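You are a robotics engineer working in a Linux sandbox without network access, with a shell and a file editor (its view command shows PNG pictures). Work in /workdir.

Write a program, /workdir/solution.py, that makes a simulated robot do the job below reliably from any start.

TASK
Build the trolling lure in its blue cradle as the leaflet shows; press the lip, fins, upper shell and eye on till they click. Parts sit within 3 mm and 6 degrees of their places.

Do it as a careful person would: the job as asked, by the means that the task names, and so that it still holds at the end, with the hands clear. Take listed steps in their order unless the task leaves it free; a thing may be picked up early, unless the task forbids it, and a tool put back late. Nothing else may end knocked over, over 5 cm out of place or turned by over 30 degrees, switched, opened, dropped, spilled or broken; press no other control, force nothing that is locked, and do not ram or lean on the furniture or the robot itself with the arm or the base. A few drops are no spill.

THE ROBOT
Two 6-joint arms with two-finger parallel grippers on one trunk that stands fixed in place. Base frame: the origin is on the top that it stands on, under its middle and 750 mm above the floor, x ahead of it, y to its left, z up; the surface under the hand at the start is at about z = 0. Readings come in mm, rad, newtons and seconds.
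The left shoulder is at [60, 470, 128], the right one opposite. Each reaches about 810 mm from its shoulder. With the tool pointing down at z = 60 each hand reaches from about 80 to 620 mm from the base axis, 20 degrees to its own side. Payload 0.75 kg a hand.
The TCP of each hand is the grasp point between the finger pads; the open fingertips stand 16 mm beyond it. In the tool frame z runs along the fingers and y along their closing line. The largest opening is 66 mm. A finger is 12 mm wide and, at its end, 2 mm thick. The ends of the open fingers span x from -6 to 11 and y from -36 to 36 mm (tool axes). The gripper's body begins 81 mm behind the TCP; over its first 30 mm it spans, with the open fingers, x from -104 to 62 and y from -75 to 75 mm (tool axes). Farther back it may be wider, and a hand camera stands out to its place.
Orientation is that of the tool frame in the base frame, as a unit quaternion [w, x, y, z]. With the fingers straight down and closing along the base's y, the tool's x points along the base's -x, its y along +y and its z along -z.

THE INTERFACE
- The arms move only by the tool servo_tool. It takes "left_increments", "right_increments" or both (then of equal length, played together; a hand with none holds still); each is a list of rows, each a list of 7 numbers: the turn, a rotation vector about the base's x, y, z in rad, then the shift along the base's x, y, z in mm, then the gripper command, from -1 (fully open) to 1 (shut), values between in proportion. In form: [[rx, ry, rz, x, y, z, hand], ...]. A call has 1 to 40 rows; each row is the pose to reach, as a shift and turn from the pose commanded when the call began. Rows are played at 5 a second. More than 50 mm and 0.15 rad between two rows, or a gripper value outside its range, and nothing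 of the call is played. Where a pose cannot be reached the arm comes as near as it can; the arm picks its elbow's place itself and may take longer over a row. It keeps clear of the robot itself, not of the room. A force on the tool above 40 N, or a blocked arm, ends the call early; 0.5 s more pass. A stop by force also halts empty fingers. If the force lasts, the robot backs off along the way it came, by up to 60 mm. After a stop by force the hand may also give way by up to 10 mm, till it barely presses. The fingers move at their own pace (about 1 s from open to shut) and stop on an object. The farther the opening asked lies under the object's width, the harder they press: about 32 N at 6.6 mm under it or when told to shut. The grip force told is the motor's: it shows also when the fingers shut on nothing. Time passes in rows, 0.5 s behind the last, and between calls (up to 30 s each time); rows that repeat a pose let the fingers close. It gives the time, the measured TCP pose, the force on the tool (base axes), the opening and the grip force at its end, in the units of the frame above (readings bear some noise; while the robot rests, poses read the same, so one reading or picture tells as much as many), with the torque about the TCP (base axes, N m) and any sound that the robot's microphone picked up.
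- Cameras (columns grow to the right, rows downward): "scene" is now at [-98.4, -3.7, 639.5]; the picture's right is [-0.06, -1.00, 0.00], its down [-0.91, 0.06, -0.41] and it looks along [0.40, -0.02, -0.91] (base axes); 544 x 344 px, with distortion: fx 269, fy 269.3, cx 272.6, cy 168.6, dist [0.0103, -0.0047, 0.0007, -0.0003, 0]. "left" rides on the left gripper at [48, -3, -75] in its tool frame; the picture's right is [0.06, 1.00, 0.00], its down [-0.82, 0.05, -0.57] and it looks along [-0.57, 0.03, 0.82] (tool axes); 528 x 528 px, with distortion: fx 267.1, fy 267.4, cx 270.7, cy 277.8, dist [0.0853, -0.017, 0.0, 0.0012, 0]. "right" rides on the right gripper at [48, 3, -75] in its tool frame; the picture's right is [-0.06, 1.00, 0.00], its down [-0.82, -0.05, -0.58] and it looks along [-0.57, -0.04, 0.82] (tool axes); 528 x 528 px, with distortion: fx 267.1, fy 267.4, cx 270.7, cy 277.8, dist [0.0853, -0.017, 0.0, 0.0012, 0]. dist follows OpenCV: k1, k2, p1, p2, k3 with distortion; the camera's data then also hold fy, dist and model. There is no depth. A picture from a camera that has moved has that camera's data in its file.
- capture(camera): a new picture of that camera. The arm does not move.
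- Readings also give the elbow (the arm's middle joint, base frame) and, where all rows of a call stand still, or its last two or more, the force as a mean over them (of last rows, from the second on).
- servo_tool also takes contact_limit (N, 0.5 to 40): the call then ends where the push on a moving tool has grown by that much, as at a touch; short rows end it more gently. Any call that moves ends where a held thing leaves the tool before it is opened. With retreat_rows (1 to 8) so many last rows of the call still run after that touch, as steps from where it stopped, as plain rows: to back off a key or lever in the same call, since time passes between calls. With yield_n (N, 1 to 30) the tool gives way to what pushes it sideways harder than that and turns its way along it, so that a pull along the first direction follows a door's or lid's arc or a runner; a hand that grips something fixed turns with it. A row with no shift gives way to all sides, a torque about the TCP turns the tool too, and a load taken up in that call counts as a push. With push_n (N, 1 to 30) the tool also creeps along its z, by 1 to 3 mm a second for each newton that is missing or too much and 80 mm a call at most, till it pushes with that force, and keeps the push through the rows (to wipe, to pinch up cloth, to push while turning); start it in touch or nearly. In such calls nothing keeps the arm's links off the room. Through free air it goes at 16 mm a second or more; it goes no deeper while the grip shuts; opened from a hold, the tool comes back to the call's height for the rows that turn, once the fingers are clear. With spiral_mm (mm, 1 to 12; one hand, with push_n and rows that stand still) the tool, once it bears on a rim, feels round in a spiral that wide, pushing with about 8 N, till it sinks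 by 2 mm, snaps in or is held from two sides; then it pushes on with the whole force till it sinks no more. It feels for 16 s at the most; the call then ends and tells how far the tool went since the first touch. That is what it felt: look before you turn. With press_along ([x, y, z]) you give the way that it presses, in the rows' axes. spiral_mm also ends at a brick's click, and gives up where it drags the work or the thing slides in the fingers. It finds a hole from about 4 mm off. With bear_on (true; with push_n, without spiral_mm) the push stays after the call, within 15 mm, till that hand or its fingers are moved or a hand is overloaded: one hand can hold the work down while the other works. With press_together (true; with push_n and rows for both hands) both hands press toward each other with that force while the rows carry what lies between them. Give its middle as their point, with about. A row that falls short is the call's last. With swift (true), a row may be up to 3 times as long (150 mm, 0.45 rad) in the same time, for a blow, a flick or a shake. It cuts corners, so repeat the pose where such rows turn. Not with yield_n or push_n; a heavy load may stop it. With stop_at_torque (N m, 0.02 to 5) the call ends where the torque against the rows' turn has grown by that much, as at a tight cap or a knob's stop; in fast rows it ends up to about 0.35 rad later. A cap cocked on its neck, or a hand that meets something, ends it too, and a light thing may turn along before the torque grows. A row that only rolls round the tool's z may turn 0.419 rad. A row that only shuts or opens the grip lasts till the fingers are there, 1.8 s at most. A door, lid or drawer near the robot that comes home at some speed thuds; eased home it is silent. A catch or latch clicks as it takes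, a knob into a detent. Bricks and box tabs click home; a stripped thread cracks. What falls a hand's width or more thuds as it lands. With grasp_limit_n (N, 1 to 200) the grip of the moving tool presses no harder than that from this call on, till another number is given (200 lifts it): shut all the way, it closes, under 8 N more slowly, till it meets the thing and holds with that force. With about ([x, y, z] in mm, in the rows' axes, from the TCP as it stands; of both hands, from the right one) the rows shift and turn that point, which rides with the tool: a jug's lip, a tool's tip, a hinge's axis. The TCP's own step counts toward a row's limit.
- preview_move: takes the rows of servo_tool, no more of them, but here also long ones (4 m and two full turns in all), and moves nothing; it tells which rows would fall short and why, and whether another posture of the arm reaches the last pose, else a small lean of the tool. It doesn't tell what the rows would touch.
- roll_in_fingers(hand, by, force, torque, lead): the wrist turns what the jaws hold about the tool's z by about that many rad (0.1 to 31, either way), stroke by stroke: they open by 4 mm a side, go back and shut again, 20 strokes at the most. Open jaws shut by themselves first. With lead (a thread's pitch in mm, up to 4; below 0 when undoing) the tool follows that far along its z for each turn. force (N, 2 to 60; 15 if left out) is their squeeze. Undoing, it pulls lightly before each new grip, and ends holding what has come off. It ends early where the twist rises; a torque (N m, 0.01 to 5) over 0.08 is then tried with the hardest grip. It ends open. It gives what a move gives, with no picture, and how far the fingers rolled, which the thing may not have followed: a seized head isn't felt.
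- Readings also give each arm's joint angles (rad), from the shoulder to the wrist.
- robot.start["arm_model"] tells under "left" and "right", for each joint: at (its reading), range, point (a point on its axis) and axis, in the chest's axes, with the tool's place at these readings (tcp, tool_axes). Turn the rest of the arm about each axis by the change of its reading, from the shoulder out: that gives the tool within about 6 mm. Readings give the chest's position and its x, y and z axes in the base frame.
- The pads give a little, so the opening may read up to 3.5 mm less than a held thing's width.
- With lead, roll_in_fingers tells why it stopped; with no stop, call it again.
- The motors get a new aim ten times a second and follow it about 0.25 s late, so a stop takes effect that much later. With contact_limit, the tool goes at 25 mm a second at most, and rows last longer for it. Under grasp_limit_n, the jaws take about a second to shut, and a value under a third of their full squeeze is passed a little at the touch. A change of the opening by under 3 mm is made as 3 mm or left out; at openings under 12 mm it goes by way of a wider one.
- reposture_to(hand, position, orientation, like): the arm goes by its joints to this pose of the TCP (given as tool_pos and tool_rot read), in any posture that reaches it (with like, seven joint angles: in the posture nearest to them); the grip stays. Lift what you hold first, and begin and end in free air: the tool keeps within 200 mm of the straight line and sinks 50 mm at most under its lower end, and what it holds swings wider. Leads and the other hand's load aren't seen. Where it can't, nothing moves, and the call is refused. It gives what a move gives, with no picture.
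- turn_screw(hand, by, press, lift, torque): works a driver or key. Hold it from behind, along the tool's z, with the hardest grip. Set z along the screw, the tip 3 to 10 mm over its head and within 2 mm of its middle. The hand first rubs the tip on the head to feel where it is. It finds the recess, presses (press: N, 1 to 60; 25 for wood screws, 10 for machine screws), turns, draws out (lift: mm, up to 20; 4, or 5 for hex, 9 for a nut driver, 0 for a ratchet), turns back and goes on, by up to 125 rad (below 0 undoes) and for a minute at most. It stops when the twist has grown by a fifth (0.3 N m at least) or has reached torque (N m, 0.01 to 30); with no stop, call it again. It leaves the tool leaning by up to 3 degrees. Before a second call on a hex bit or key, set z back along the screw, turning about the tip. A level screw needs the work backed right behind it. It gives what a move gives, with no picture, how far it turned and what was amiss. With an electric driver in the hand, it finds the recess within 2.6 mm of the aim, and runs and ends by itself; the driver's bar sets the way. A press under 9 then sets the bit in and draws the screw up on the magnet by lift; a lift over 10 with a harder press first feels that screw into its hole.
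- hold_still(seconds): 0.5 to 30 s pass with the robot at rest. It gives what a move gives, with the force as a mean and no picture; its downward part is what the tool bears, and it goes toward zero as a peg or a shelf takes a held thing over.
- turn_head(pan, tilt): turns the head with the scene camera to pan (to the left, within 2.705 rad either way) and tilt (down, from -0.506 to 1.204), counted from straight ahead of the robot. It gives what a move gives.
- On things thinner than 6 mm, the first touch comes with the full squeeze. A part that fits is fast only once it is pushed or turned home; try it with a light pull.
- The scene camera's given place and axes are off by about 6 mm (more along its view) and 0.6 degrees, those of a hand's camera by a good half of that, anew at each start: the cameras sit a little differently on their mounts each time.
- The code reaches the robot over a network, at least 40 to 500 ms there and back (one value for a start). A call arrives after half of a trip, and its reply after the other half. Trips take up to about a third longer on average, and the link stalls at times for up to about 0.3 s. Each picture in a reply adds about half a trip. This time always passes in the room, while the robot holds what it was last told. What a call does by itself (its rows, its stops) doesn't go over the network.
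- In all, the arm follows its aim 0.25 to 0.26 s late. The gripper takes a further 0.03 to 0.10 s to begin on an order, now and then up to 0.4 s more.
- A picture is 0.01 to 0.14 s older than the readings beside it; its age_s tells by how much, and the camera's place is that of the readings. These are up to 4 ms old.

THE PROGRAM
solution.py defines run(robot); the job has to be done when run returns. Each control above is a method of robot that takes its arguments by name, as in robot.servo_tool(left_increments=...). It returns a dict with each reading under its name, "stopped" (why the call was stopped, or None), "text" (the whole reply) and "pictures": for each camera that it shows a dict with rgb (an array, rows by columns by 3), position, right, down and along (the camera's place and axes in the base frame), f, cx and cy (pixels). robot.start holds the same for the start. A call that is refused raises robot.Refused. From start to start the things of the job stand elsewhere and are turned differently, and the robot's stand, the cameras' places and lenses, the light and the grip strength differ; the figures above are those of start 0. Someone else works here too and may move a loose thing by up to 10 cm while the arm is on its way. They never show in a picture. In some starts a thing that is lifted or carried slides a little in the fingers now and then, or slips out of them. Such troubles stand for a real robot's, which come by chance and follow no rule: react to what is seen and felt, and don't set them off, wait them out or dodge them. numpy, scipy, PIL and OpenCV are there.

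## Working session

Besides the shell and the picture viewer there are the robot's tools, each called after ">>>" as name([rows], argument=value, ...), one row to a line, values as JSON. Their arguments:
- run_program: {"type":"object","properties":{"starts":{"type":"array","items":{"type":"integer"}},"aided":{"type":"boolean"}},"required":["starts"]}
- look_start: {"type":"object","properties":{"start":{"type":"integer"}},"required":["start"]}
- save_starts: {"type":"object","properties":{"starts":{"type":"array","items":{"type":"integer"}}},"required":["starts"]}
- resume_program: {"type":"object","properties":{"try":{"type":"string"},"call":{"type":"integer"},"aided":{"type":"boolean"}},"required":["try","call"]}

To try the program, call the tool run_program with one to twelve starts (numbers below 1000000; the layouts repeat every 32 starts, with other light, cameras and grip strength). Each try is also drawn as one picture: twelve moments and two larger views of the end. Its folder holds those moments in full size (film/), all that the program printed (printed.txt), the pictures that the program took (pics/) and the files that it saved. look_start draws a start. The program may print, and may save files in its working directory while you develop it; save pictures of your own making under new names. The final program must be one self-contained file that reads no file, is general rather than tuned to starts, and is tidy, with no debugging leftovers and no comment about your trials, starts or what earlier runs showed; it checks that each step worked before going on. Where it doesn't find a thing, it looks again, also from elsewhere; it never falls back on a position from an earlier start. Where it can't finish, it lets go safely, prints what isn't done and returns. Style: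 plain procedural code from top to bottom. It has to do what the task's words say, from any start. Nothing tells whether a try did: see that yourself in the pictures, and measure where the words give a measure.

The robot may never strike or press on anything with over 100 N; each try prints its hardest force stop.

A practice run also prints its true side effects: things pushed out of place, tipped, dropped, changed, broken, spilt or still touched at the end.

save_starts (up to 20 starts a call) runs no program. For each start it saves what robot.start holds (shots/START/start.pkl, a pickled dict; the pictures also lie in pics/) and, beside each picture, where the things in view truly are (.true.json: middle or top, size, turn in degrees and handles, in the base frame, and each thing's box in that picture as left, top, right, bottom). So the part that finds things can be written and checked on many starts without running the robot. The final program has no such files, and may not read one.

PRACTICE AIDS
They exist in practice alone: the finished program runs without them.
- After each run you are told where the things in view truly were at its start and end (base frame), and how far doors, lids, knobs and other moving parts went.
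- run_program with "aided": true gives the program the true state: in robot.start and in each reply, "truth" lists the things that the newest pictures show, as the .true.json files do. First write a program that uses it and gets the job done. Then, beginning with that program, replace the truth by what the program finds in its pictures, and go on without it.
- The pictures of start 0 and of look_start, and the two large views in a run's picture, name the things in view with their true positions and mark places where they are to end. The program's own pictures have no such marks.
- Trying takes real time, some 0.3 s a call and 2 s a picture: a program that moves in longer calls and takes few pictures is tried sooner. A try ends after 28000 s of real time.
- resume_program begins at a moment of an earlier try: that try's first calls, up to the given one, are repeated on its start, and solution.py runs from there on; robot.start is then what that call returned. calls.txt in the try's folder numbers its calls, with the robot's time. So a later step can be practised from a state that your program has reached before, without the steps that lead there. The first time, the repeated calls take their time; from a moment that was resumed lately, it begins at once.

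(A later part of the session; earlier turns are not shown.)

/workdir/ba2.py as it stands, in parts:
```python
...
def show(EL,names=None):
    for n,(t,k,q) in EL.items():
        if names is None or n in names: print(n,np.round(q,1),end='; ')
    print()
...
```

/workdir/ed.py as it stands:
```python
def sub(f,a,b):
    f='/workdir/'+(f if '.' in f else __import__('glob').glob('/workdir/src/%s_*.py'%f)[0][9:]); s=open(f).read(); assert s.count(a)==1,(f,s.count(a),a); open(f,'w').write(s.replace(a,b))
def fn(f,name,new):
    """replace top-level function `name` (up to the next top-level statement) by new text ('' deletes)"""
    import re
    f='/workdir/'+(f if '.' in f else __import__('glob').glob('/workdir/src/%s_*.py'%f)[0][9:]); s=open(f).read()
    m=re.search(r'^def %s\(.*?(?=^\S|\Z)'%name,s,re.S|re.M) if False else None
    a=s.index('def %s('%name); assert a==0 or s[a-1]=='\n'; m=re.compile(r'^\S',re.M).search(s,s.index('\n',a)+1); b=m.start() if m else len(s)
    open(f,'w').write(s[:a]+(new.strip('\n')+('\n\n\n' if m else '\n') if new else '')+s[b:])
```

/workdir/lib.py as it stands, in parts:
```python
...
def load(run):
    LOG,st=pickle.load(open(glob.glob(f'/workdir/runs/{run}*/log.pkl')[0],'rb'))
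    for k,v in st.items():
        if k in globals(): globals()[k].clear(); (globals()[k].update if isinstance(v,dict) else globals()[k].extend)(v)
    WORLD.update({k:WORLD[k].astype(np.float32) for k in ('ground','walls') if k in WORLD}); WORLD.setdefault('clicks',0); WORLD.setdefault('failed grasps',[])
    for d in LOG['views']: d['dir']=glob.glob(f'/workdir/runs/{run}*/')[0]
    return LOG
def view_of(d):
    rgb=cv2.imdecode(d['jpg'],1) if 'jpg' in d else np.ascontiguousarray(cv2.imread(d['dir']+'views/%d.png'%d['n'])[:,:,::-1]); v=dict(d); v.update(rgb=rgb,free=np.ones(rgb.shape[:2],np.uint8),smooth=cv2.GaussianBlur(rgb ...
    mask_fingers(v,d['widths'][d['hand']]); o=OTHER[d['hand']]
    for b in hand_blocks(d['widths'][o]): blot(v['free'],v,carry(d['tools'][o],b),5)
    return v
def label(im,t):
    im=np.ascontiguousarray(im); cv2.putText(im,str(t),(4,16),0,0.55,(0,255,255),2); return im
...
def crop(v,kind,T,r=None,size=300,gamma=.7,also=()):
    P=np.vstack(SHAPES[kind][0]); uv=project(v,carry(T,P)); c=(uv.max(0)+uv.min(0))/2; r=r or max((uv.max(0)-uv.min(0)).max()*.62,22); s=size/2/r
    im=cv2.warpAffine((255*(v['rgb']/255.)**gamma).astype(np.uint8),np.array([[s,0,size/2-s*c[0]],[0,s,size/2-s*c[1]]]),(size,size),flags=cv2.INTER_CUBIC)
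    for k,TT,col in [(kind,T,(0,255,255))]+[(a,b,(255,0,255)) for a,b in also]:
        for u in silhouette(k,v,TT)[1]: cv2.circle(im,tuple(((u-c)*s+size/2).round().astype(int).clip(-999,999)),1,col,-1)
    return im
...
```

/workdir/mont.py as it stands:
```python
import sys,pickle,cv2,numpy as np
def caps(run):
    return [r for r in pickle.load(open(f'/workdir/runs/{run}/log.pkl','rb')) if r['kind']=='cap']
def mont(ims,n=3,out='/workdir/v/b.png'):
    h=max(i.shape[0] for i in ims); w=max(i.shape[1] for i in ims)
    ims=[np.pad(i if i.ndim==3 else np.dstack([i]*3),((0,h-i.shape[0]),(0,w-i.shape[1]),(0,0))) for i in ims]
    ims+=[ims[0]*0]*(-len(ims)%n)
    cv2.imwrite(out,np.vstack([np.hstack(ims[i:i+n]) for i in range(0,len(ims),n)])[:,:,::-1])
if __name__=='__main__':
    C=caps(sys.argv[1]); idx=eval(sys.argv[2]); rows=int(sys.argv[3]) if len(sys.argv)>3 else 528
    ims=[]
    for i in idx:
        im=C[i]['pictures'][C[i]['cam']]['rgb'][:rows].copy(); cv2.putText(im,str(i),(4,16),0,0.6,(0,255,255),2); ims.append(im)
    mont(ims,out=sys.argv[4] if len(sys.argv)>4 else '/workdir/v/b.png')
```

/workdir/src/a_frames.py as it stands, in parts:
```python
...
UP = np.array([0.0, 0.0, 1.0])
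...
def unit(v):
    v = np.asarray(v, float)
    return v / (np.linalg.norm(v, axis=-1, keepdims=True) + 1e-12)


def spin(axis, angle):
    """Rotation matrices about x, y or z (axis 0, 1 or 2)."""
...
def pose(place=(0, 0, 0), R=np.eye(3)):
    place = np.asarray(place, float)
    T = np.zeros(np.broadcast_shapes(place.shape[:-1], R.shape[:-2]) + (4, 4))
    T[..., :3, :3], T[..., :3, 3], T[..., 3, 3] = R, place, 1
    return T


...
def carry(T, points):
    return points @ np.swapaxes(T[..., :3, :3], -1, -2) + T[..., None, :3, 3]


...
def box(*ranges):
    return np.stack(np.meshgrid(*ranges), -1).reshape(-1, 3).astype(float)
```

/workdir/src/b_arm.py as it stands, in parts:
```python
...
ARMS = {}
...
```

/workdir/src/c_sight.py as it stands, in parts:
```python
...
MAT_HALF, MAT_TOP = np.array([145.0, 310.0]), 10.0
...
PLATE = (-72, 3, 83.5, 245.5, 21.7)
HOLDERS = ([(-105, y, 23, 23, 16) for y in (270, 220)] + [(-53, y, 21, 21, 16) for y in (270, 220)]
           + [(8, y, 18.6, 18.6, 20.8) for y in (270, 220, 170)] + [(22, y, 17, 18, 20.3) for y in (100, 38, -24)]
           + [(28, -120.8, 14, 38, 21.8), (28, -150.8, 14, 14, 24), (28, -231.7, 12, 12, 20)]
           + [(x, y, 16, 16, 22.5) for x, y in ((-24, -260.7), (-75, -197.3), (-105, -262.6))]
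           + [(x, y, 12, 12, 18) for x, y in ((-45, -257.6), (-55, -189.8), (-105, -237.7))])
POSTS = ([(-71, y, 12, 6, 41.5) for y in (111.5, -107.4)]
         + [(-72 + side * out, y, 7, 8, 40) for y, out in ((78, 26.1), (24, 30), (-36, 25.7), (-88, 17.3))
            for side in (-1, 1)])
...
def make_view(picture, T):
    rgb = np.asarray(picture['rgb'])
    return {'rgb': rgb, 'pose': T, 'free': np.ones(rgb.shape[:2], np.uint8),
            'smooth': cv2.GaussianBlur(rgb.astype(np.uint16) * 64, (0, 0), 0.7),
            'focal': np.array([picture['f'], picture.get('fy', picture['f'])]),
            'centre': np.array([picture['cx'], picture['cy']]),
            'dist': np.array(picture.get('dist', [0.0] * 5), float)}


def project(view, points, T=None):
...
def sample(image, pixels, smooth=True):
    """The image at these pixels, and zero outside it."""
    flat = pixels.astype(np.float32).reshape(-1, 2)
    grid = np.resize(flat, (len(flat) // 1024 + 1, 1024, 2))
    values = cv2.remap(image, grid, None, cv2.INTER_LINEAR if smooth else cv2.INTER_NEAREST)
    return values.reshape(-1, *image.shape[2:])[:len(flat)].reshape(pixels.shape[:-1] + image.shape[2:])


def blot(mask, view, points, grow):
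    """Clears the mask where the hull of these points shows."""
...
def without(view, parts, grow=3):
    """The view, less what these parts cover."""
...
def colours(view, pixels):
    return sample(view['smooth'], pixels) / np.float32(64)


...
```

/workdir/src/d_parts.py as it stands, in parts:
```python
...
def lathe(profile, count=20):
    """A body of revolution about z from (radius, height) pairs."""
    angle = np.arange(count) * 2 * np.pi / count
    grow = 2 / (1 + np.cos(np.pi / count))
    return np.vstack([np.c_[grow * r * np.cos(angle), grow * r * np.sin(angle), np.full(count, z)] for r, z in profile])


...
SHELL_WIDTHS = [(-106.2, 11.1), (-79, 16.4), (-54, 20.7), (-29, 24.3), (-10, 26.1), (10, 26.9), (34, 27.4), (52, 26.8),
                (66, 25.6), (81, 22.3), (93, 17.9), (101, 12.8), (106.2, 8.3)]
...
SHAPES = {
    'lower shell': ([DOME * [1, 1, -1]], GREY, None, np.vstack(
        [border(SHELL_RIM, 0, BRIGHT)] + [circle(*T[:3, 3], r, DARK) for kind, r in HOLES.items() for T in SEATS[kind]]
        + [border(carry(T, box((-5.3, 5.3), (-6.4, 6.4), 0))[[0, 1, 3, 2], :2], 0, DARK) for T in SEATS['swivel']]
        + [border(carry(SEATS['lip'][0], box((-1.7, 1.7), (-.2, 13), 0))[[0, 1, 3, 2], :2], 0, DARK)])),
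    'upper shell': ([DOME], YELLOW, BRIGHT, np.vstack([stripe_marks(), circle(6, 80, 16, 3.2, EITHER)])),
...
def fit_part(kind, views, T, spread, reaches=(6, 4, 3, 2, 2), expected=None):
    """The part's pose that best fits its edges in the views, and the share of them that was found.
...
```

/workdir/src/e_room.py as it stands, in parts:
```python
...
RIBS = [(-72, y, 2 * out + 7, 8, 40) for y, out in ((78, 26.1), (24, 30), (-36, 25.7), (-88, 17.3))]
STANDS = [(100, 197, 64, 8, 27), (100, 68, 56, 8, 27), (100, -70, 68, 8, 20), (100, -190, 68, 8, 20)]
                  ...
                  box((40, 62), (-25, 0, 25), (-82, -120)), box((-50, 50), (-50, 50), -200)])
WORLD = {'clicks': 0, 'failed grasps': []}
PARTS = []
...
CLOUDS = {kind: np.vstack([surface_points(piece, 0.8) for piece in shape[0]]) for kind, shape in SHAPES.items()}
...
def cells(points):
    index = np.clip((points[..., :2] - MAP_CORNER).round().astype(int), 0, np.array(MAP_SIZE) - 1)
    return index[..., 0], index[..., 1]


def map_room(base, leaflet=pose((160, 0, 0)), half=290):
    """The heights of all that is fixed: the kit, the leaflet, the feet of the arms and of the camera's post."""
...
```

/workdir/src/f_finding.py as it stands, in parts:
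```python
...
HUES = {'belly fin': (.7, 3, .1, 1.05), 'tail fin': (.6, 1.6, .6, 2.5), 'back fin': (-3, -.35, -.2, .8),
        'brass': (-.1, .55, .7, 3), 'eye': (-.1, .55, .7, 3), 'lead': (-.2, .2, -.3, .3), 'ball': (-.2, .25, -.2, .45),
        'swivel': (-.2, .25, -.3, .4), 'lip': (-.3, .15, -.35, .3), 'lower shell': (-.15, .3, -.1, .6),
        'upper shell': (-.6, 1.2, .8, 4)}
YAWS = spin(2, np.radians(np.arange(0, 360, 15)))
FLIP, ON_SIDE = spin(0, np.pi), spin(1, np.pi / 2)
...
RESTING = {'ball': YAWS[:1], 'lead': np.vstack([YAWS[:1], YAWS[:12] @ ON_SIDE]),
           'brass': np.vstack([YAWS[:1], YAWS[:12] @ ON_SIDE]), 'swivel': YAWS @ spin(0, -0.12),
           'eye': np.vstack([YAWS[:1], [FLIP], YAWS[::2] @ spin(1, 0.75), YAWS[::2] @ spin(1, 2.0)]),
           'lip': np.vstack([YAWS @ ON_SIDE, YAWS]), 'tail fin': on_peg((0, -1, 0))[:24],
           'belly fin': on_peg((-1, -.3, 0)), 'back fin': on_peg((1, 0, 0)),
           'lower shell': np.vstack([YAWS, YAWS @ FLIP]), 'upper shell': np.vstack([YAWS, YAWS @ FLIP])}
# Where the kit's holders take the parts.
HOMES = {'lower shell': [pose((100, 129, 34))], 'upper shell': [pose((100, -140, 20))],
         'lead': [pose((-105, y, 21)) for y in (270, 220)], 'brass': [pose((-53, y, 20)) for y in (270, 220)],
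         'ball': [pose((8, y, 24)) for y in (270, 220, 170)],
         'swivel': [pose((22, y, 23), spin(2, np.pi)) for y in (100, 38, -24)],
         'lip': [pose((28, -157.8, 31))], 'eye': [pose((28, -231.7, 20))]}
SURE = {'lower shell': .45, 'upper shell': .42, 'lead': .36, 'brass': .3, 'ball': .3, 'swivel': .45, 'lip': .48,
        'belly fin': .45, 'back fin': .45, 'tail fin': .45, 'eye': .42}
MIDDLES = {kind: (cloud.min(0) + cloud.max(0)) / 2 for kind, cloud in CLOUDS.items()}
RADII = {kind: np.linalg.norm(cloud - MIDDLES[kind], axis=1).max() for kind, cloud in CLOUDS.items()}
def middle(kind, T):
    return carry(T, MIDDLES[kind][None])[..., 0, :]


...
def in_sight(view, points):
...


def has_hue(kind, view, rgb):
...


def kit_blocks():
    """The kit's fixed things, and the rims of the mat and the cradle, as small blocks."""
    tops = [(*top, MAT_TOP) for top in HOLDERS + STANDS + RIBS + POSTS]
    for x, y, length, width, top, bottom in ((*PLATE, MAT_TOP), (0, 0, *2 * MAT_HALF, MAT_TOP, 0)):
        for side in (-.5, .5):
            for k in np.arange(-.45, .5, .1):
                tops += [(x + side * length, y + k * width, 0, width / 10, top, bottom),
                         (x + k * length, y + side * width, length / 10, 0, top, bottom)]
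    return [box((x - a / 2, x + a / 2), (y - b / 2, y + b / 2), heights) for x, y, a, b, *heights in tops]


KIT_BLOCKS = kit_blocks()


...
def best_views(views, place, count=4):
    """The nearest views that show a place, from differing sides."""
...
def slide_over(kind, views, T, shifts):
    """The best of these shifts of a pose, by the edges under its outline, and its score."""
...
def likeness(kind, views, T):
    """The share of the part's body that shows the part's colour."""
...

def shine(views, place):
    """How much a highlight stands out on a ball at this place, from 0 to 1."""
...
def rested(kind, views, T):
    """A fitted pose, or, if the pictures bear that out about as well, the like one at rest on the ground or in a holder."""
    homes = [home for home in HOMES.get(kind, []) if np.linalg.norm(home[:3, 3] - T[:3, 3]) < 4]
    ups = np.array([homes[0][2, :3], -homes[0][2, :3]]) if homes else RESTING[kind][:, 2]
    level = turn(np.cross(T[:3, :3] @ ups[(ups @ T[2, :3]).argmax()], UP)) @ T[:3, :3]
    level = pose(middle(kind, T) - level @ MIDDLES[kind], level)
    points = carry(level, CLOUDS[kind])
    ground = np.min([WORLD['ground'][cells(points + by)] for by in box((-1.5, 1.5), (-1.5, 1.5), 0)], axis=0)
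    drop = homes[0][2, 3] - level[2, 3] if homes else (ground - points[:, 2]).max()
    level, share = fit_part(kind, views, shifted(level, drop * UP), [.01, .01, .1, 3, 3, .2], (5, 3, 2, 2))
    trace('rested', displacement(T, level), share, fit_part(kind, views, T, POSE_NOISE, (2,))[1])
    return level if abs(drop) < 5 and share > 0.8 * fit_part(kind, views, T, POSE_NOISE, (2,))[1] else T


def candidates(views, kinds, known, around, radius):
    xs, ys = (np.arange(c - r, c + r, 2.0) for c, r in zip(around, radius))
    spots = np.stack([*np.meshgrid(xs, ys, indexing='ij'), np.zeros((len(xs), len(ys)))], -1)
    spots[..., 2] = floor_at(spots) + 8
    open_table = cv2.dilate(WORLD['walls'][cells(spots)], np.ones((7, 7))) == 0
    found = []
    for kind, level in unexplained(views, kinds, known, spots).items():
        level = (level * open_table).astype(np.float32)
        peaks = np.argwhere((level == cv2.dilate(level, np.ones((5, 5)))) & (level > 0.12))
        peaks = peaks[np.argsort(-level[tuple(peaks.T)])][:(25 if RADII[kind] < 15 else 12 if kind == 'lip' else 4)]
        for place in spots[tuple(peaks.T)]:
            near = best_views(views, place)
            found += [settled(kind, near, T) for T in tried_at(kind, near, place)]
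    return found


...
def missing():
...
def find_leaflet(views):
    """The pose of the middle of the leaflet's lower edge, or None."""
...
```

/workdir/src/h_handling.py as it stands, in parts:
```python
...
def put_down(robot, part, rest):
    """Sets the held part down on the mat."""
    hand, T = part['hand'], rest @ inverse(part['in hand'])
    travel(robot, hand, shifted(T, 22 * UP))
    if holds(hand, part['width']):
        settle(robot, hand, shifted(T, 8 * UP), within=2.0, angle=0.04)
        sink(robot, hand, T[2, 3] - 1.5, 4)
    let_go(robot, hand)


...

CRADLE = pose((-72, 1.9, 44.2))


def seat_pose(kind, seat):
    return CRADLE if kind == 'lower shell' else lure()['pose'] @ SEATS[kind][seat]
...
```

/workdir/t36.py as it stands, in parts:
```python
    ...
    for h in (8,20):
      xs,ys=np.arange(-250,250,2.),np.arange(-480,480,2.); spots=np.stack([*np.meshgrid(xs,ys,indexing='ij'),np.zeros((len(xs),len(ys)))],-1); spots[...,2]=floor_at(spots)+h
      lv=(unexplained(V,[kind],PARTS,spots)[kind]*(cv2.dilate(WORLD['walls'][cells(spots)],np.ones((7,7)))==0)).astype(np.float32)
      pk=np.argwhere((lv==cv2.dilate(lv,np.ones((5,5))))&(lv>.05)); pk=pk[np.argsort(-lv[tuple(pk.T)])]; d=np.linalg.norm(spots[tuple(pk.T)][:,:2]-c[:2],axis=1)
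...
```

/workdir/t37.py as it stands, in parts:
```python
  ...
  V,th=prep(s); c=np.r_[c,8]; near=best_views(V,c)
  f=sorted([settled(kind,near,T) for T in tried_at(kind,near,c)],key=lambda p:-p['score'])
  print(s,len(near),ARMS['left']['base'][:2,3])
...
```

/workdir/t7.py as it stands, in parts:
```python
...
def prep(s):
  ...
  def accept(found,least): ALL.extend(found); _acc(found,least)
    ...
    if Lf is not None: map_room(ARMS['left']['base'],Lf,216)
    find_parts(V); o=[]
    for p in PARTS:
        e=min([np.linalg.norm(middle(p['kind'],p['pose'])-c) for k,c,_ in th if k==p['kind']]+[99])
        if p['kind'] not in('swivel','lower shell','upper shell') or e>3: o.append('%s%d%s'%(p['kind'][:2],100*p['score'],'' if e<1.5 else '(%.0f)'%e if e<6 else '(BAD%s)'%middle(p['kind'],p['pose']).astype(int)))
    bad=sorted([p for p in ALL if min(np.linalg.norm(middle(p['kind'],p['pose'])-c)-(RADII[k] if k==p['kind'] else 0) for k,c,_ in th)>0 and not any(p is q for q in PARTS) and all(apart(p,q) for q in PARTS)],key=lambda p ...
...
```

View /workdir/v/b.png

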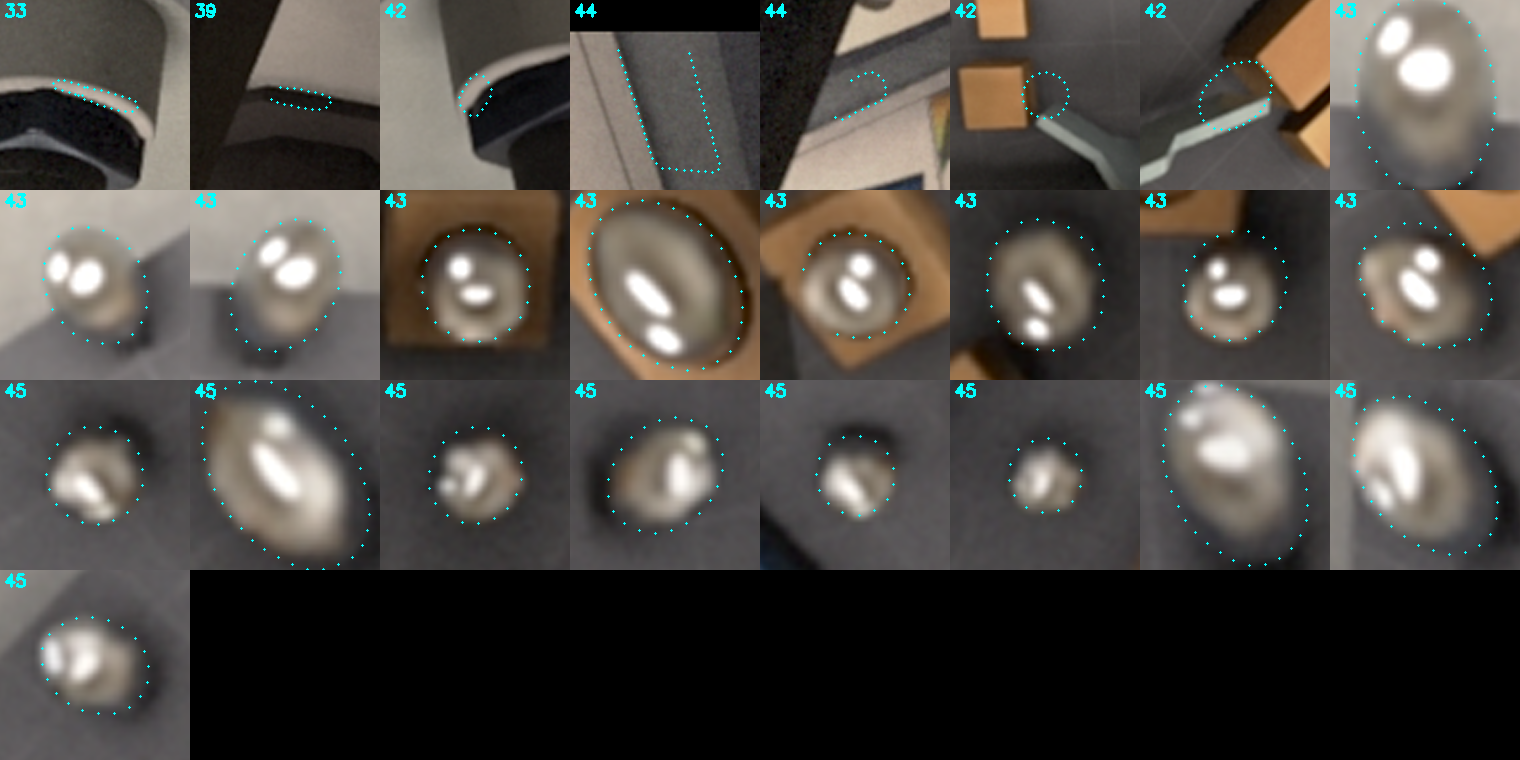

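```bash
cd /workdir; python3 - <<'E'
from ed import *
fn('f','kit_blocks','''
def blocks_of(tops, bottom=MAT_TOP):
    return [box((x - a / 2, x + a / 2), (y - b / 2, y + b / 2), (bottom, top)) for x, y, a, b, top in tops]


def rim_of(x, y, length, width, top):
    """A rectangle's rim as short pieces."""
    return [piece for side in (-.5, .5) for k in np.arange(-.45, .5, .1)
            for piece in ((x + side * length, y + k * width, 0, width / 10, top),
                          (x + k * length, y + side * width, length / 10, 0, top))]
''')
sub('f',"KIT_BLOCKS = kit_blocks()\n","""WOODEN_BLOCKS = blocks_of(HOLDERS + STANDS)
OTHER_BLOCKS = blocks_of(RIBS + POSTS + rim_of(*PLATE)) + blocks_of(rim_of(0, 0, *2 * MAT_HALF, MAT_TOP), 0)
""")
fn('f','floor_at','''
def floor_at(places, lure_too=True):
    """The height of the table, the mat, the cradle's plate or the lower shell's face at these places."""
    on_plate = (np.abs(places[..., :2] - PLATE[:2]) < np.array(PLATE[2:4]) / 2).all(-1)
    floor = np.where(on_plate, PLATE[4], MAT_TOP * (np.abs(places[..., :2]) < MAT_HALF).all(-1))
    if lure_too and any(part['seat'] is not None for part in PARTS):
        x, y = np.moveaxis(places[..., :2] - CRADLE[:2, 3], -1, 0)
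        floor = np.where(np.abs(x) < np.interp(y, *np.transpose(SHELL_WIDTHS), left=0, right=0), CRADLE[2, 3], floor)
    return floor


def is_grey(kind):
    return HUES[kind][0] < 0 < HUES[kind][1] and HUES[kind][2] < 0
''')
fn('f','unexplained','''
def unexplained(views, kind, spots):
    """A map over the spots, of a kind's colour or, if it is grey, of edges that nothing known explains."""
    known = [part for part in PARTS if part['kind'] != 'lower shell' or part['seat'] is None]
    total, weights = 0, 0
    for view in views:
        free = without(view, known, 10)['free']
        for block in WOODEN_BLOCKS + OTHER_BLOCKS * is_grey(kind):
            blot(free, view, block, 7)
        pixels = project(view, spots)
        if is_grey(kind):
            plain = cv2.morphologyEx(view['smooth'], cv2.MORPH_OPEN, np.ones((3, 3)))
            plain = cv2.GaussianBlur(np.log(plain / np.float32(64) + 12), (0, 0), 0.8)
            edges = np.sqrt(sum(cv2.Sobel(plain, cv2.CV_32F, *k) ** 2 for k in ((1, 0), (0, 1))).mean(2)) / 8
            signs = np.clip((sample(edges, pixels) - .015) / .05, 0, 1)
        else:
            signs = has_hue(kind, view, colours(view, pixels))
        near = np.minimum(150 / np.linalg.norm(spots - view['pose'][:3, 3], axis=-1), 1) ** 2
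        weight = in_sight(dict(view, free=free), spots) * near
        total, weights = total + weight * signs, weights + weight
    blur = max(RADII[kind] / 6, 2.2)
    return cv2.GaussianBlur(total, (0, 0), blur) / (cv2.GaussianBlur(weights, (0, 0), blur) + 0.1)
''')
fn('f','tried_at','''
def tried_at(kind, views, place, thorough=False):
    """The likeliest poses of a part of this kind at a place: at rest on the floor or, if thorough, in any way."""
    size = RADII[kind]
    reach = np.linspace(-1, 1, 7) * max(size / 3, 5.4)
    shifts = box(reach, reach, (0, 6, 12) if 'fin' in kind or thorough else (0,))
    floors = np.unique(floor_at(place + box((-6, 0, 6), (-6, 0, 6), 0))) if size < 15 or thorough else [floor_at(place)]
    turns = RESTING[kind]
    if thorough and kind != 'ball':
        turns = (YAWS[::2, None] @ ANY_TILT[:len(ANY_TILT) if size > 15 else 5]).reshape(-1, 3, 3)
    tries = []
    for floor in floors:
        for R in turns:
            T = pose(place - R @ MIDDLES[kind], R)
            T[2, 3] = floor - (CLOUDS[kind] @ R[2]).min()
            tries.append(slide_over(kind, views[:4 - thorough], T, shifts))
    tries.sort(key=lambda tried: -tried[0])
    return [T for score, T in tries[:8 if thorough else 4 if size > 15 else 2] if score > 0.2]
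''')
fn('f','settled','''
def settled(kind, views, T, thorough=False):
    """A part fitted from a rough pose, with a score for how well the pictures bear it out."""
    if RADII[kind] > 15:
        for reaches in ((8, 6, 4, 3), (5, 3, 2, 2)):
            T, share = fit_part(kind, views, T, [0.3] * 3 + [6] * 3, reaches)
    else:
        T, share = fit_part(kind, views, T, [0.1 + 0.2 * thorough] * 3 + [6, 6, 0.4 + 3 * thorough], (4, 3, 2, 2))
    if kind == 'ball':
        share = np.sqrt(min(share, 0.5) * shine(views, T[:3, 3]))
    points = carry(T, CLOUDS[kind][::4])
    floors = np.array([floor_at(points + by, False) for by in box((-3, 3), (-3, 3), 0)])
    lies = (floors.min(0) - points[:, 2]).max() < 4 and (points[:, 2] - floor_at(points)).min() < 17
    score = share * min(likeness(kind, views, T) / 0.4, 1) * (lies or 'shell' in kind) * (1 if len(views) > 1 else 0.5)
    for other, place in WORLD['doubted']:
        score *= 0.8 if other == kind and np.linalg.norm(place - middle(kind, T)) < 6 else 1
    return {'kind': kind, 'pose': T, 'score': score, 'hand': None, 'seat': None}
''')
fn('f','candidates','''
def candidates(views, kind, around, radius, thorough):
    """Fits of a kind at the places where the views show most signs of it."""
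    xs, ys = (np.arange(c - r, c + r, 2.0) for c, r in zip(around, radius))
    spots = np.stack([*np.meshgrid(xs, ys, indexing='ij'), np.zeros((len(xs), len(ys)))], -1)
    open_table = cv2.dilate(WORLD['walls'][cells(spots)], np.ones((7, 7))) == 0
    count = (20 if RADII[kind] < 15 else 12) if is_grey(kind) and 'shell' not in kind else 4 + 6 * (RADII[kind] < 15)
    found, tried = [], [around[0] * UP + 1000]
    for height in (8, 20) if kind in ('lead', 'lip') or thorough else (8,):
        spots[..., 2] = floor_at(spots) + height
        level = (unexplained(views, kind, spots) * open_table).astype(np.float32)
        peaks = np.argwhere((level == cv2.dilate(level, np.ones((5, 5)))) & (level > 0.12))
        for place in spots[tuple(peaks[np.argsort(-level[tuple(peaks.T)])].T)][:count // (1 + 2 * thorough)]:
            if np.linalg.norm((tried - place)[:, :2], axis=1).min() > 3:
                tried.append(place)
                near = best_views(views, place)
                found += [settled(kind, near, T, thorough) for T in tried_at(kind, near, place, thorough)]
    return found
''')
sub('f',"found, tried = [], [around[0] * UP + 1000]","found, tried = [], [np.full(3, np.inf)]")
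fn('f','find_parts','''
def find_parts(views, around=(0, 0), radius=(250, 480), wanted=SHAPES, thorough=False):
    """Adds to the known parts those of the missing ones that these views show."""
    accept([settled(kind, best_views(views, middle(kind, T)), T) for kind in missing() for T in HOMES.get(kind, [])
            if kind in wanted and (np.abs(T[:2, 3] - around) < radius).all()], 1.3)
    for kinds in (('lower shell', 'upper shell'), ('tail fin', 'belly fin', 'back fin', 'eye', 'brass'),
                  ('lip', 'swivel'), ('ball', 'lead')):
        accept([part for kind in kinds if kind in missing() and kind in wanted
                for part in candidates(views, kind, around, radius, thorough)], 1.0)
''')
sub('f',"# Where the kit's holders take the parts.","""ANY_TILT = np.vstack([spin(1, np.radians((0, 45, 90, 135, 180)))]
                     + [spin(1, tilt) @ YAWS[::step] for tilt, step in zip(np.radians((30, 65, 115, 150)), (4, 3, 3, 4))]
                     + [ON_SIDE @ YAWS[3::3]])
# Where the kit's holders take the parts.""")
sub('f',"'lead': .36","'lead': .31")
sub('e',"'failed grasps': []}","'failed grasps': [], 'doubted': []}")
sub('h',"CRADLE = pose((-72, 1.9, 44.2))\n\n\n","")
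sub('h',"held part\n\ndef","held part\n\ndef") if False else None
sub('c',"HOLDERS = (","CRADLE = pose((-72, 1.9, 44.2))      # where the lure lies in it\nHOLDERS = (")
sub('lib.py',"WORLD.setdefault('clicks',0);","WORLD.setdefault('clicks',0); WORLD.setdefault('doubted',[]);")
sub('t7.py',"'%s%d%s'%(p['kind'][:2],100*p['score'],'' if e<1.5","'%s%d%s'%(p['kind'][:3],100*p['score'],'' if e<2.6")
E
python3 t7.py "range(32,40)" > v/o1.txt & python3 t7.py "range(40,48)" > v/o2.txt; wait; cat v/o1.txt v/o2.txt
```

```text
32 22s [177  -3] tai73 bac70 bel63 bra55 eye50 bra47 lip75 lea80 lea80 bal65 bal61 bal50  | next
33 21s [183  45] eye76 bac72 bel70 tai67 bra55 bra33 lip76 bal61 lea60 bal53(4) bal52(3) lea49  | next
34 12s [184  90] lip73 eye72 bel72 tai72 bac67 bra53 bra52 lea72 bal59 bal45 lea42 bal42(3)  | next
35 12s [176  15] lip76 bal70 eye73 tai72 bac70 bra57 bra55 lea74 lea53 bal50(4) bal50 {'belly fin': 1} | next
36 13s [179  45] lip73 tai79 eye74 bac67 bra57 bel54(3) bra45 bal48 lea45 bal43(BAD[148 -57  16]) bal35 lea33  | next
37 12s [180 -12] lip69 bel77 eye72 tai72 bac68 bra54 bra43 lea61 bal51 lea48 bal47 bal46  | next
38 21s [165 -51] bal68 eye81 tai80 bel68 bra64 bac58 bra49 lip76 bal61 bal51(3) lea49 lea42(BAD[ 154 -140    6])  | next
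39 20s [187 -24] bac74 tai69 eye68 bra58 bra49 bel45 lea68 bal61 bal51 bal51 lea38 {'lip': 1} | next
40 21s [186  57] bel74 bac72 tai72 eye67 bra52 bra39 lip75 lea60 bal55 bal52 bal50 lea45  | next
41 20s [180 -36] bal70 eye78 tai75 bel74 bac67 bra55 bra42 lip76 lea60 bal50 bal48 lea39  | next
42 19s None eye77 bel74 bac73 tai67 bra52 bra32 lip73 bal53 bal44 lea40 lea40 {'ball': 1} | next
43 22s [171  18] bal70 bel78 eye77 bac61 bra60 tai60 bra52 lip80 bal50 lea43 lea34 {'ball': 1} | next
44 12s [173  12] lip70 eye74 tai72 bac69 bel58 bra57 bra54 lea60 bal58 bal57(3) bal47 lea35  | next
45 21s [177 -66] eye76 bel72 bac69 bra58 tai57(5) bra56 bal52 lea49 bal48 bal48 lea45 {'lip': 1} | next
46 20s [183 -12] tai75 eye73 bel69 bac64 bra54 bra51 lip72 lea52 bal45 bal44 lea43 bal33(4)  | next
47 12s [173   9] lip73 tai66(3) bac65 bel59 bra46 eye45 bra44 lea67 lea62 bal51 bal51 bal49(5)  | next
```

```bash
cd /workdir; cat > t37.py <<'E'
from t7 import *
ims=[]
for s in (33,35,36,43,46,47):
  V,th=prep(s); Lf=find_leaflet(V); map_room(ARMS['left']['base'],Lf,216); find_parts(V)
  for k,c,t in th:
    if k=='ball':
      p=min([p for p in PARTS if p['kind']=='ball'],key=lambda p:np.linalg.norm(p['pose'][:3,3]-c))
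      if np.linalg.norm(p['pose'][:3,3]-c)<2.6: continue
      near=best_views(V,c); f=settled('ball',near,pose(c)); print(s,c,p['pose'][:3,3]-c,round(p['score'],2),f['pose'][:3,3]-c,round(f['score'],2))
      for v in near[:4]: ims.append(label(crop(v,'ball',pose(c),r=20,size=190,also=[('ball',p['pose'])]),s))
mont(ims,8)
E
python3 t37.py
```

```text
33 [ 39. 299.  16.] [3.02 2.84 0.06] 0.54 [0.05 0.06 0.03] 0.58
33 [ 12. 141.  16.] [0.03 2.9  0.03] 0.53 [-0.38 -0.37 -0.04] 0.56
35 [-111.  152.   16.] [ 3.5  -0.15  0.08] 0.51 [-0.15 -0.1   0.08] 0.57
36 [153. -59.   6.] [-4.56  1.6  10.  ] 0.44 [ 0.03  0.29 -0.02] 0.46
43 [-143.  190.   16.] [150.22  29.57   8.05] 0.71 [-0.05 -0.03  0.06] 0.54
46 [ 75. 187.  16.] [ 3.71 -0.48  0.17] 0.34 [1.47 0.35 0.01] 0.3
47 [  4. 417.   6.] [ 1.72 -5.07  0.01] 0.5 [ 0.7  -0.59 -0.05] 0.45
```

View /workdir/v/b.png

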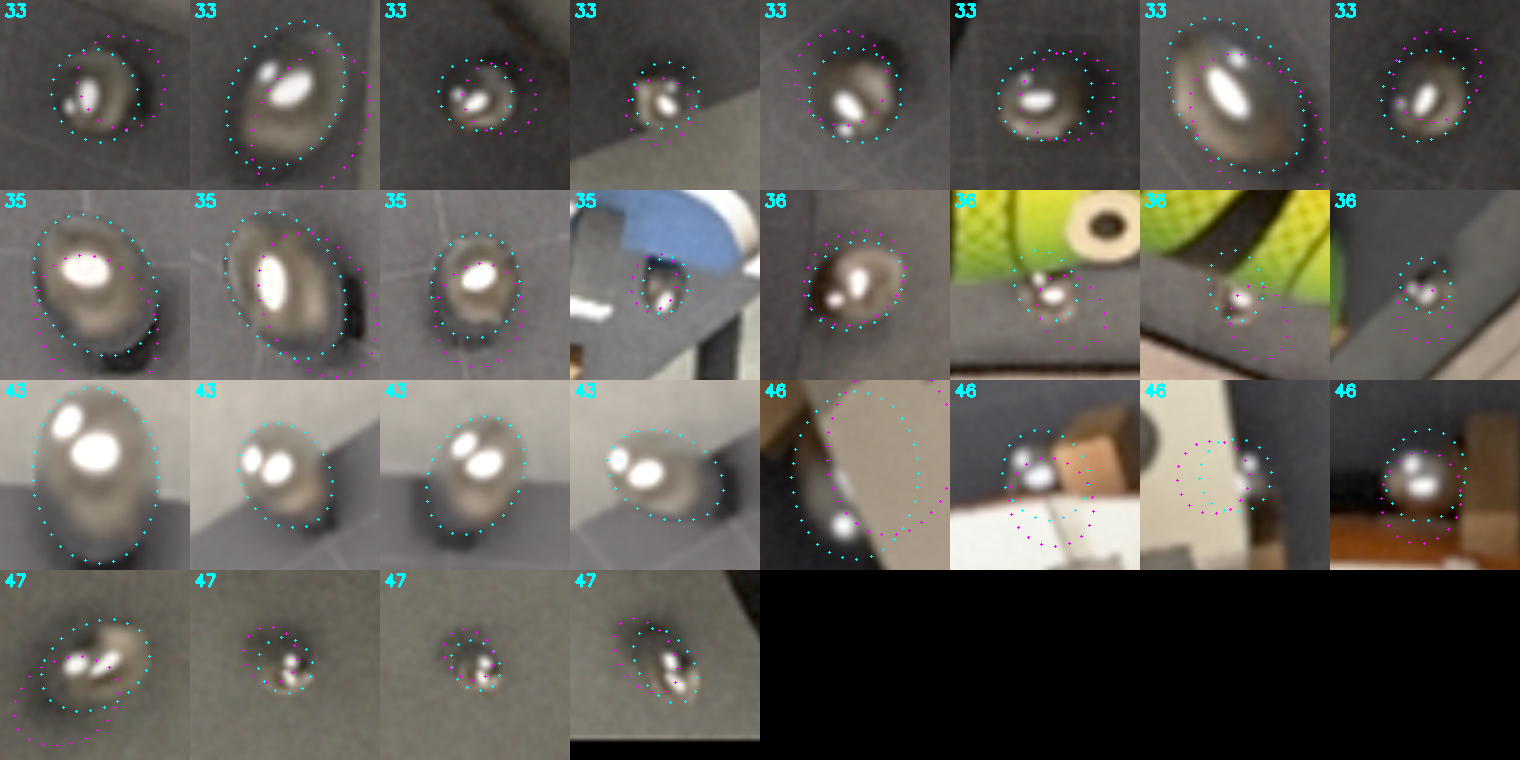

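```bash
cd /workdir; python3 - <<'E'
from ed import *
fn('f','shine','''
def shine(view, places):
    """How much of a highlight shows where balls at these places would mirror the lamps overhead, from 0 to 1."""
    mirror = places + 6 * unit(unit(view['pose'][:3, 3] - places) + UP)
    return sample(view['glint'], project(view, mirror)) / 255


def by_shine(views, T):
    """A ball's pose moved to where its highlight shows best, and how well."""
    places = T[:3, 3] + box(np.arange(-5, 5.1, 0.5), np.arange(-5, 5.1, 0.5), 0)
    seen = np.array([in_sight(view, places) for view in views] + [0 * places[:, 0]])
    level = sum(shine(view, places) * weight for view, weight in zip(views, seen)) / (seen.sum(0) + 0.3)
    best = cv2.GaussianBlur(level.reshape(21, 21), (0, 0), 2).argmax()
    return pose(places[best], T[:3, :3]), level[best]
''')
sub('c',"""    return {'rgb': rgb, 'pose': T, 'free'""","""    white = cv2.GaussianBlur(np.log(rgb.min(2) + np.float32(12)), (0, 0), 0.8)
    glint = cv2.dilate(cv2.morphologyEx(white, cv2.MORPH_TOPHAT, np.ones((11, 11))), np.ones((2, 2)))
    return {'rgb': rgb, 'glint': np.clip(400 * (glint - 0.2), 0, 255).astype(np.uint8), 'pose': T, 'free'""")
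sub('c',"glint = cv2.dilate(cv2.morphologyEx(white, cv2.MORPH_TOPHAT, np.ones((11, 11))), np.ones((2, 2)))","glint = cv2.morphologyEx(white, cv2.MORPH_TOPHAT, np.ones((11, 11)))")
sub('lib.py',"v.update(rgb=rgb,","v.update(glint=make_view(dict(rgb=rgb,f=1,cx=0,cy=0),None)['glint'],rgb=rgb,")
sub('f',"""    else:
        T, share = fit_part(kind, views, T, [0.1 + 0.2 * thorough] * 3 + [6, 6, 0.4 + 3 * thorough], (4, 3, 2, 2))
    if kind == 'ball':
        share = np.sqrt(min(share, 0.5) * shine(views, T[:3, 3]))
""","""    elif kind == 'ball':
        T, glint = by_shine(views, T)
        T, share = fit_part(kind, views, T, [0.1] * 3 + [0.3, 0.3, 0.1], (3, 2, 2))
        share = glint * (0.6 + min(share, 0.4))
    else:
        T, share = fit_part(kind, views, T, [0.1 + 0.2 * thorough] * 3 + [6, 6, 0.4 + 3 * thorough], (4, 3, 2, 2))
""")
sub('f',"OTHER_BLOCKS * is_grey(kind):","OTHER_BLOCKS * (is_grey(kind) and kind != 'ball'):")
sub('f',"        if is_grey(kind):\n            plain","        if kind == 'ball':\n            signs = 2 * shine(view, spots - 2 * UP)\n        elif is_grey(kind):\n            plain")
sub('f',"    turns = RESTING[kind]\n    if thorough and kind != 'ball':","    if kind == 'ball':\n        return [pose((*place[:2], floor + 6)) for floor in floors]\n    turns = RESTING[kind]\n    if thorough:")
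sub('f',"for height in (8, 20) if kind in ('lead', 'lip') or thorough else (8,):","for height in {'lead': (8, 20), 'lip': (3, 22), 'ball': (8,)}.get(kind, (8, 20)[:1 + thorough]):")
sub('f',"    homes = [home for home in HOMES.get(kind, []) if np.linalg.norm(home[:3, 3] - T[:3, 3]) < 4]\n","    if kind == 'ball':\n        return T\n    homes = [home for home in HOMES.get(kind, []) if np.linalg.norm(home[:3, 3] - T[:3, 3]) < 4]\n")
sub('t7.py',"o.append('%s%d%s'%(p['kind'][:3],100*p['score'],'' if e<2.6","o.append('%s%d%s'%(p['kind'][:3],100*p['score'],'/%.1f'%e if p['kind']=='ball' and e<6 else '' if e<2.6")
E
python3 t7.py "range(32,40)" > v/o1.txt & python3 t7.py "range(40,48)" > v/o2.txt; wait; cat v/o1.txt v/o2.txt | sed -E 's/(tai|bac|bel|eye|bra)[0-9]+ //g'
```

```text
32 23s [177  -3] lip75 bal89/0.8 bal88/0.6 bal87/0.9 lea80 lea80  | next
33 21s [183  45] lip76 bal84/0.5 bal79/0.6 bal61/0.9 lea60 lea49  | next
34 11s [184  90] lip73 bal91/0.3 bal81/0.5 bal72(BAD[178 200   5]) lea72 lea42  | next
35 12s [176  15] bal91/0.6 lip76 bal85/0.3 bal83/0.6 lea74 lea53 {'belly fin': 1} | next
36 13s [179  45] lip73 bel54(3) bal76/0.9 bal69/1.0 bal68/1.1 lea45 lea33  | next
37 12s [180 -12] lip69 bal85/1.1 bal81/1.3 bal70(BAD[174  94   5]) lea61 lea48  | next
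38 23s [165 -51] bal91/1.1 lip77 bal84/1.1 bal66/1.1 lea49 lea42(BAD[ 154 -140    6])  | next
39 25s [187 -24] bal88/0.8 bal81/0.5 bal78/0.5 lea68 lea38 {'lip': 1} | next
40 22s [186  57] lip75 bal82/0.9 bal74/0.8 bal69(BAD[-65  78  27]) lea60 lea45  | next
41 20s [180 -36] bal88/2.3 lip76 bal70/2.5 bal67/2.0 lea60 lea39  | next
42 20s None lip73 bal79/1.1 bal71/1.0 bal65(BAD[-107   69   27]) lea40 lea40  | next
43 23s [171  18] bal93/1.0 lip80 bal80/0.2 bal80/1.2 lea43 lea34  | next
44 13s [173  12] lip70 bal84/1.0 bal81/1.0 bal74/1.3 lea60 lea35  | next
45 24s [177 -66] tai57(5) bal78/1.8 bal77/1.8 bal71/1.4 lea49 lea45 {'lip': 1} | next
46 25s [183 -12] lip65 bal79/1.1 bal78/1.0 bal64(BAD[184 105   6]) lea52 lea43  | next
47 16s [173   9] lip73 tai66(3) bal75/1.0 bal73/1.2 lea67 bal67(BAD[-108   69   27]) lea62  | next
```

```bash
cd /workdir; python3 - <<'E'
from ed import *
sub('f',"def tried_at(",'''def outshines(views, place):
    """How much brighter the middle of a ball at this place is than the most of it and its rim, from 0 to 1."""
    inner = place + box(*[np.linspace(-2.8, 2.8, 7)] * 3)
    ratios = [0.0]
    for view in views:
        ray = unit(place - view['pose'][:3, 3])
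        across = unit(np.cross(ray, (1, 0, 0)))
        rim = place + lathe([(5.5, 0), (7.5, 0)]) @ np.array([across, np.cross(ray, across), ray])
        values = [colours(view, project(view, points)).min(-1) + 12 for points in (inner, rim)]
        ratios.append(np.percentile(values[0], 99) / max(np.percentile(values[0], 65), np.percentile(values[1], 80)))
    return np.clip((np.mean(ratios[1:] or ratios) - 1.05) / 0.4, 0, 1)


def tried_at(''')
sub('f',"share = glint * (0.6 + min(share, 0.4))","share = glint * outshines(views, T[:3, 3]) * (0.6 + min(share, 0.4))")
sub('f',"OTHER_BLOCKS = blocks_of(RIBS + POSTS + rim_of(*PLATE)) + blocks_of(rim_of(0, 0, *2 * MAT_HALF, MAT_TOP), 0)","RIB_BLOCKS = blocks_of(RIBS + POSTS)\nRIM_BLOCKS = blocks_of(rim_of(*PLATE)) + blocks_of(rim_of(0, 0, *2 * MAT_HALF, MAT_TOP), 0)")
sub('f',"OTHER_BLOCKS * (is_grey(kind) and kind != 'ball'):","is_grey(kind) * (RIB_BLOCKS + RIM_BLOCKS * (kind != 'ball')):")
sub('f',"'ball': .3,","'ball': .36,")
E
python3 t7.py "range(32,40)" > v/o1.txt & python3 t7.py "range(40,48)" > v/o2.txt; wait; cat v/o1.txt v/o2.txt | sed -E 's/(tai|bac|bel|eye|bra)[0-9]+ //g'
cat > t36.py <<'E'
from t7 import *
for s,kind in eval(sys.argv[1]):
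  V,th=prep(s)
  Lf=find_leaflet(V)
  if Lf is not None: map_room(ARMS['left']['base'],Lf,216)
  PARTS[:]=[p for p in pickle.load(open('v/parts%d.pkl'%s,'rb'))[0] if p['kind']!=kind]
  k,c,t=[x for x in th if x[0]==kind][0]
  for thorough in (False,True):
    t0=time.time(); f=sorted(candidates(V,kind,c[:2],(90,90),thorough),key=lambda p:-p['score'])
    print(s,kind,t['tilt'],thorough,'%.0fs'%(time.time()-t0),[(round(float(p['score']),2),round(float(np.linalg.norm(middle(kind,p['pose'])-c)),1),int(np.degrees(np.arccos(p['pose'][2,2])))) for p in f[:4]])
E
python3 t36.py "[(35,'belly fin'),(36,'belly fin'),(39,'belly fin'),(45,'lip'),(45,'tail fin')]"
```

```text
32 26s [177  -3] lip75 bal89/0.8 bal88/0.6 bal87/0.9 lea80 lea80  | next
33 26s [183  45] lip76 bal84/0.5 bal79/0.6 bal61/0.9 lea60 lea49  | next
34 14s [184  90] lip73 bal91/0.3 bal81/0.5 lea72 bal70/0.4 lea42  | next
35 16s [176  15] bal91/0.6 lip76 bal85/0.3 bal83/0.6 lea74 lea53 {'belly fin': 1} | next
36 15s [179  45] lip73 bel54(3) bal76/0.9 bal69/1.0 bal68/1.1 lea45 lea33  | next
37 15s [180 -12] lip69 bal85/1.1 bal81/1.3 bal63/0.9 lea61 lea48  | next
38 27s [165 -51] bal91/1.1 lip77 bal84/1.1 bal66/1.1 lea49 lea42(BAD[ 154 -140    6])  | next
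39 26s [187 -24] bal88/0.8 bal81/0.5 bal78/0.5 lea68 lea38 {'lip': 1} | next
40 25s [186  57] lip75 bal82/0.9 bal74/0.8 bal65/1.7 lea60 lea45  | next
41 25s [180 -36] bal88/2.3 lip76 bal70/2.5 bal67/2.0 lea60 lea39  | next
42 26s None lip73 bal79/1.1 bal71/1.0 lea40 lea40 {'ball': 1} | next
43 27s [171  18] bal93/1.0 lip80 bal80/0.2 bal80/1.2 lea43 lea34  | next
44 16s [173  12] lip70 bal84/1.0 bal81/1.0 bal74/1.3 lea60 lea35  | next
45 27s [177 -66] tai57(5) bal78/1.8 bal77/1.8 bal71/1.4 lea49 lea45 {'lip': 1} | next
46 27s [183 -12] lip65 bal79/1.1 bal78/1.0 lea52 bal48/2.1 lea43  | next
47 17s [173   9] lip73 tai66(3) bal75/1.0 bal73/1.2 lea67 bal63/1.0 lea62  | next
35 belly fin 31 False 1s [(0.54, 2.3, 27), (0.28, 3.1, 19), (0.0, 1.7, 4), (0.0, 4.6, 163)]
35 belly fin 31 True 8s [(0.7, 1.2, 31), (0.7, 1.2, 31), (0.7, 1.2, 31), (0.7, 1.2, 31)]
36 belly fin 30 False 1s [(0.54, 3.1, 23), (0.0, 2.4, 15), (0.0, 4.2, 162), (0.0, 4.2, 162)]
36 belly fin 30 True 9s [(0.66, 1.8, 30), (0.66, 1.8, 30), (0.66, 1.8, 30), (0.66, 1.8, 30)]
39 belly fin 34 False 1s [(0.53, 1.4, 34), (0.38, 9.0, 14), (0.33, 3.2, 16), (0.27, 7.5, 161)]
39 belly fin 34 True 5s [(0.74, 1.2, 37), (0.74, 1.2, 37), (0.74, 1.1, 38), (0.72, 1.0, 38)]
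45 lip 90 False 7s [(0.33, 26.1, 85), (0.29, 102.2, 80), (0.25, 130.1, 85), (0.24, 18.3, 87)]
45 lip 90 True 20s [(0.33, 26.1, 85), (0.33, 26.1, 94), (0.26, 29.8, 175), (0.26, 38.9, 32)]
45 tail fin 0 False 1s [(0.7, 2.2, 0), (0.29, 12.7, 15), (0.24, 4.7, 9), (0.24, 13.1, 10)]
45 tail fin 0 True 6s [(0.7, 2.3, 178), (0.7, 2.3, 178), (0.7, 2.3, 1), (0.7, 2.3, 178)]
```

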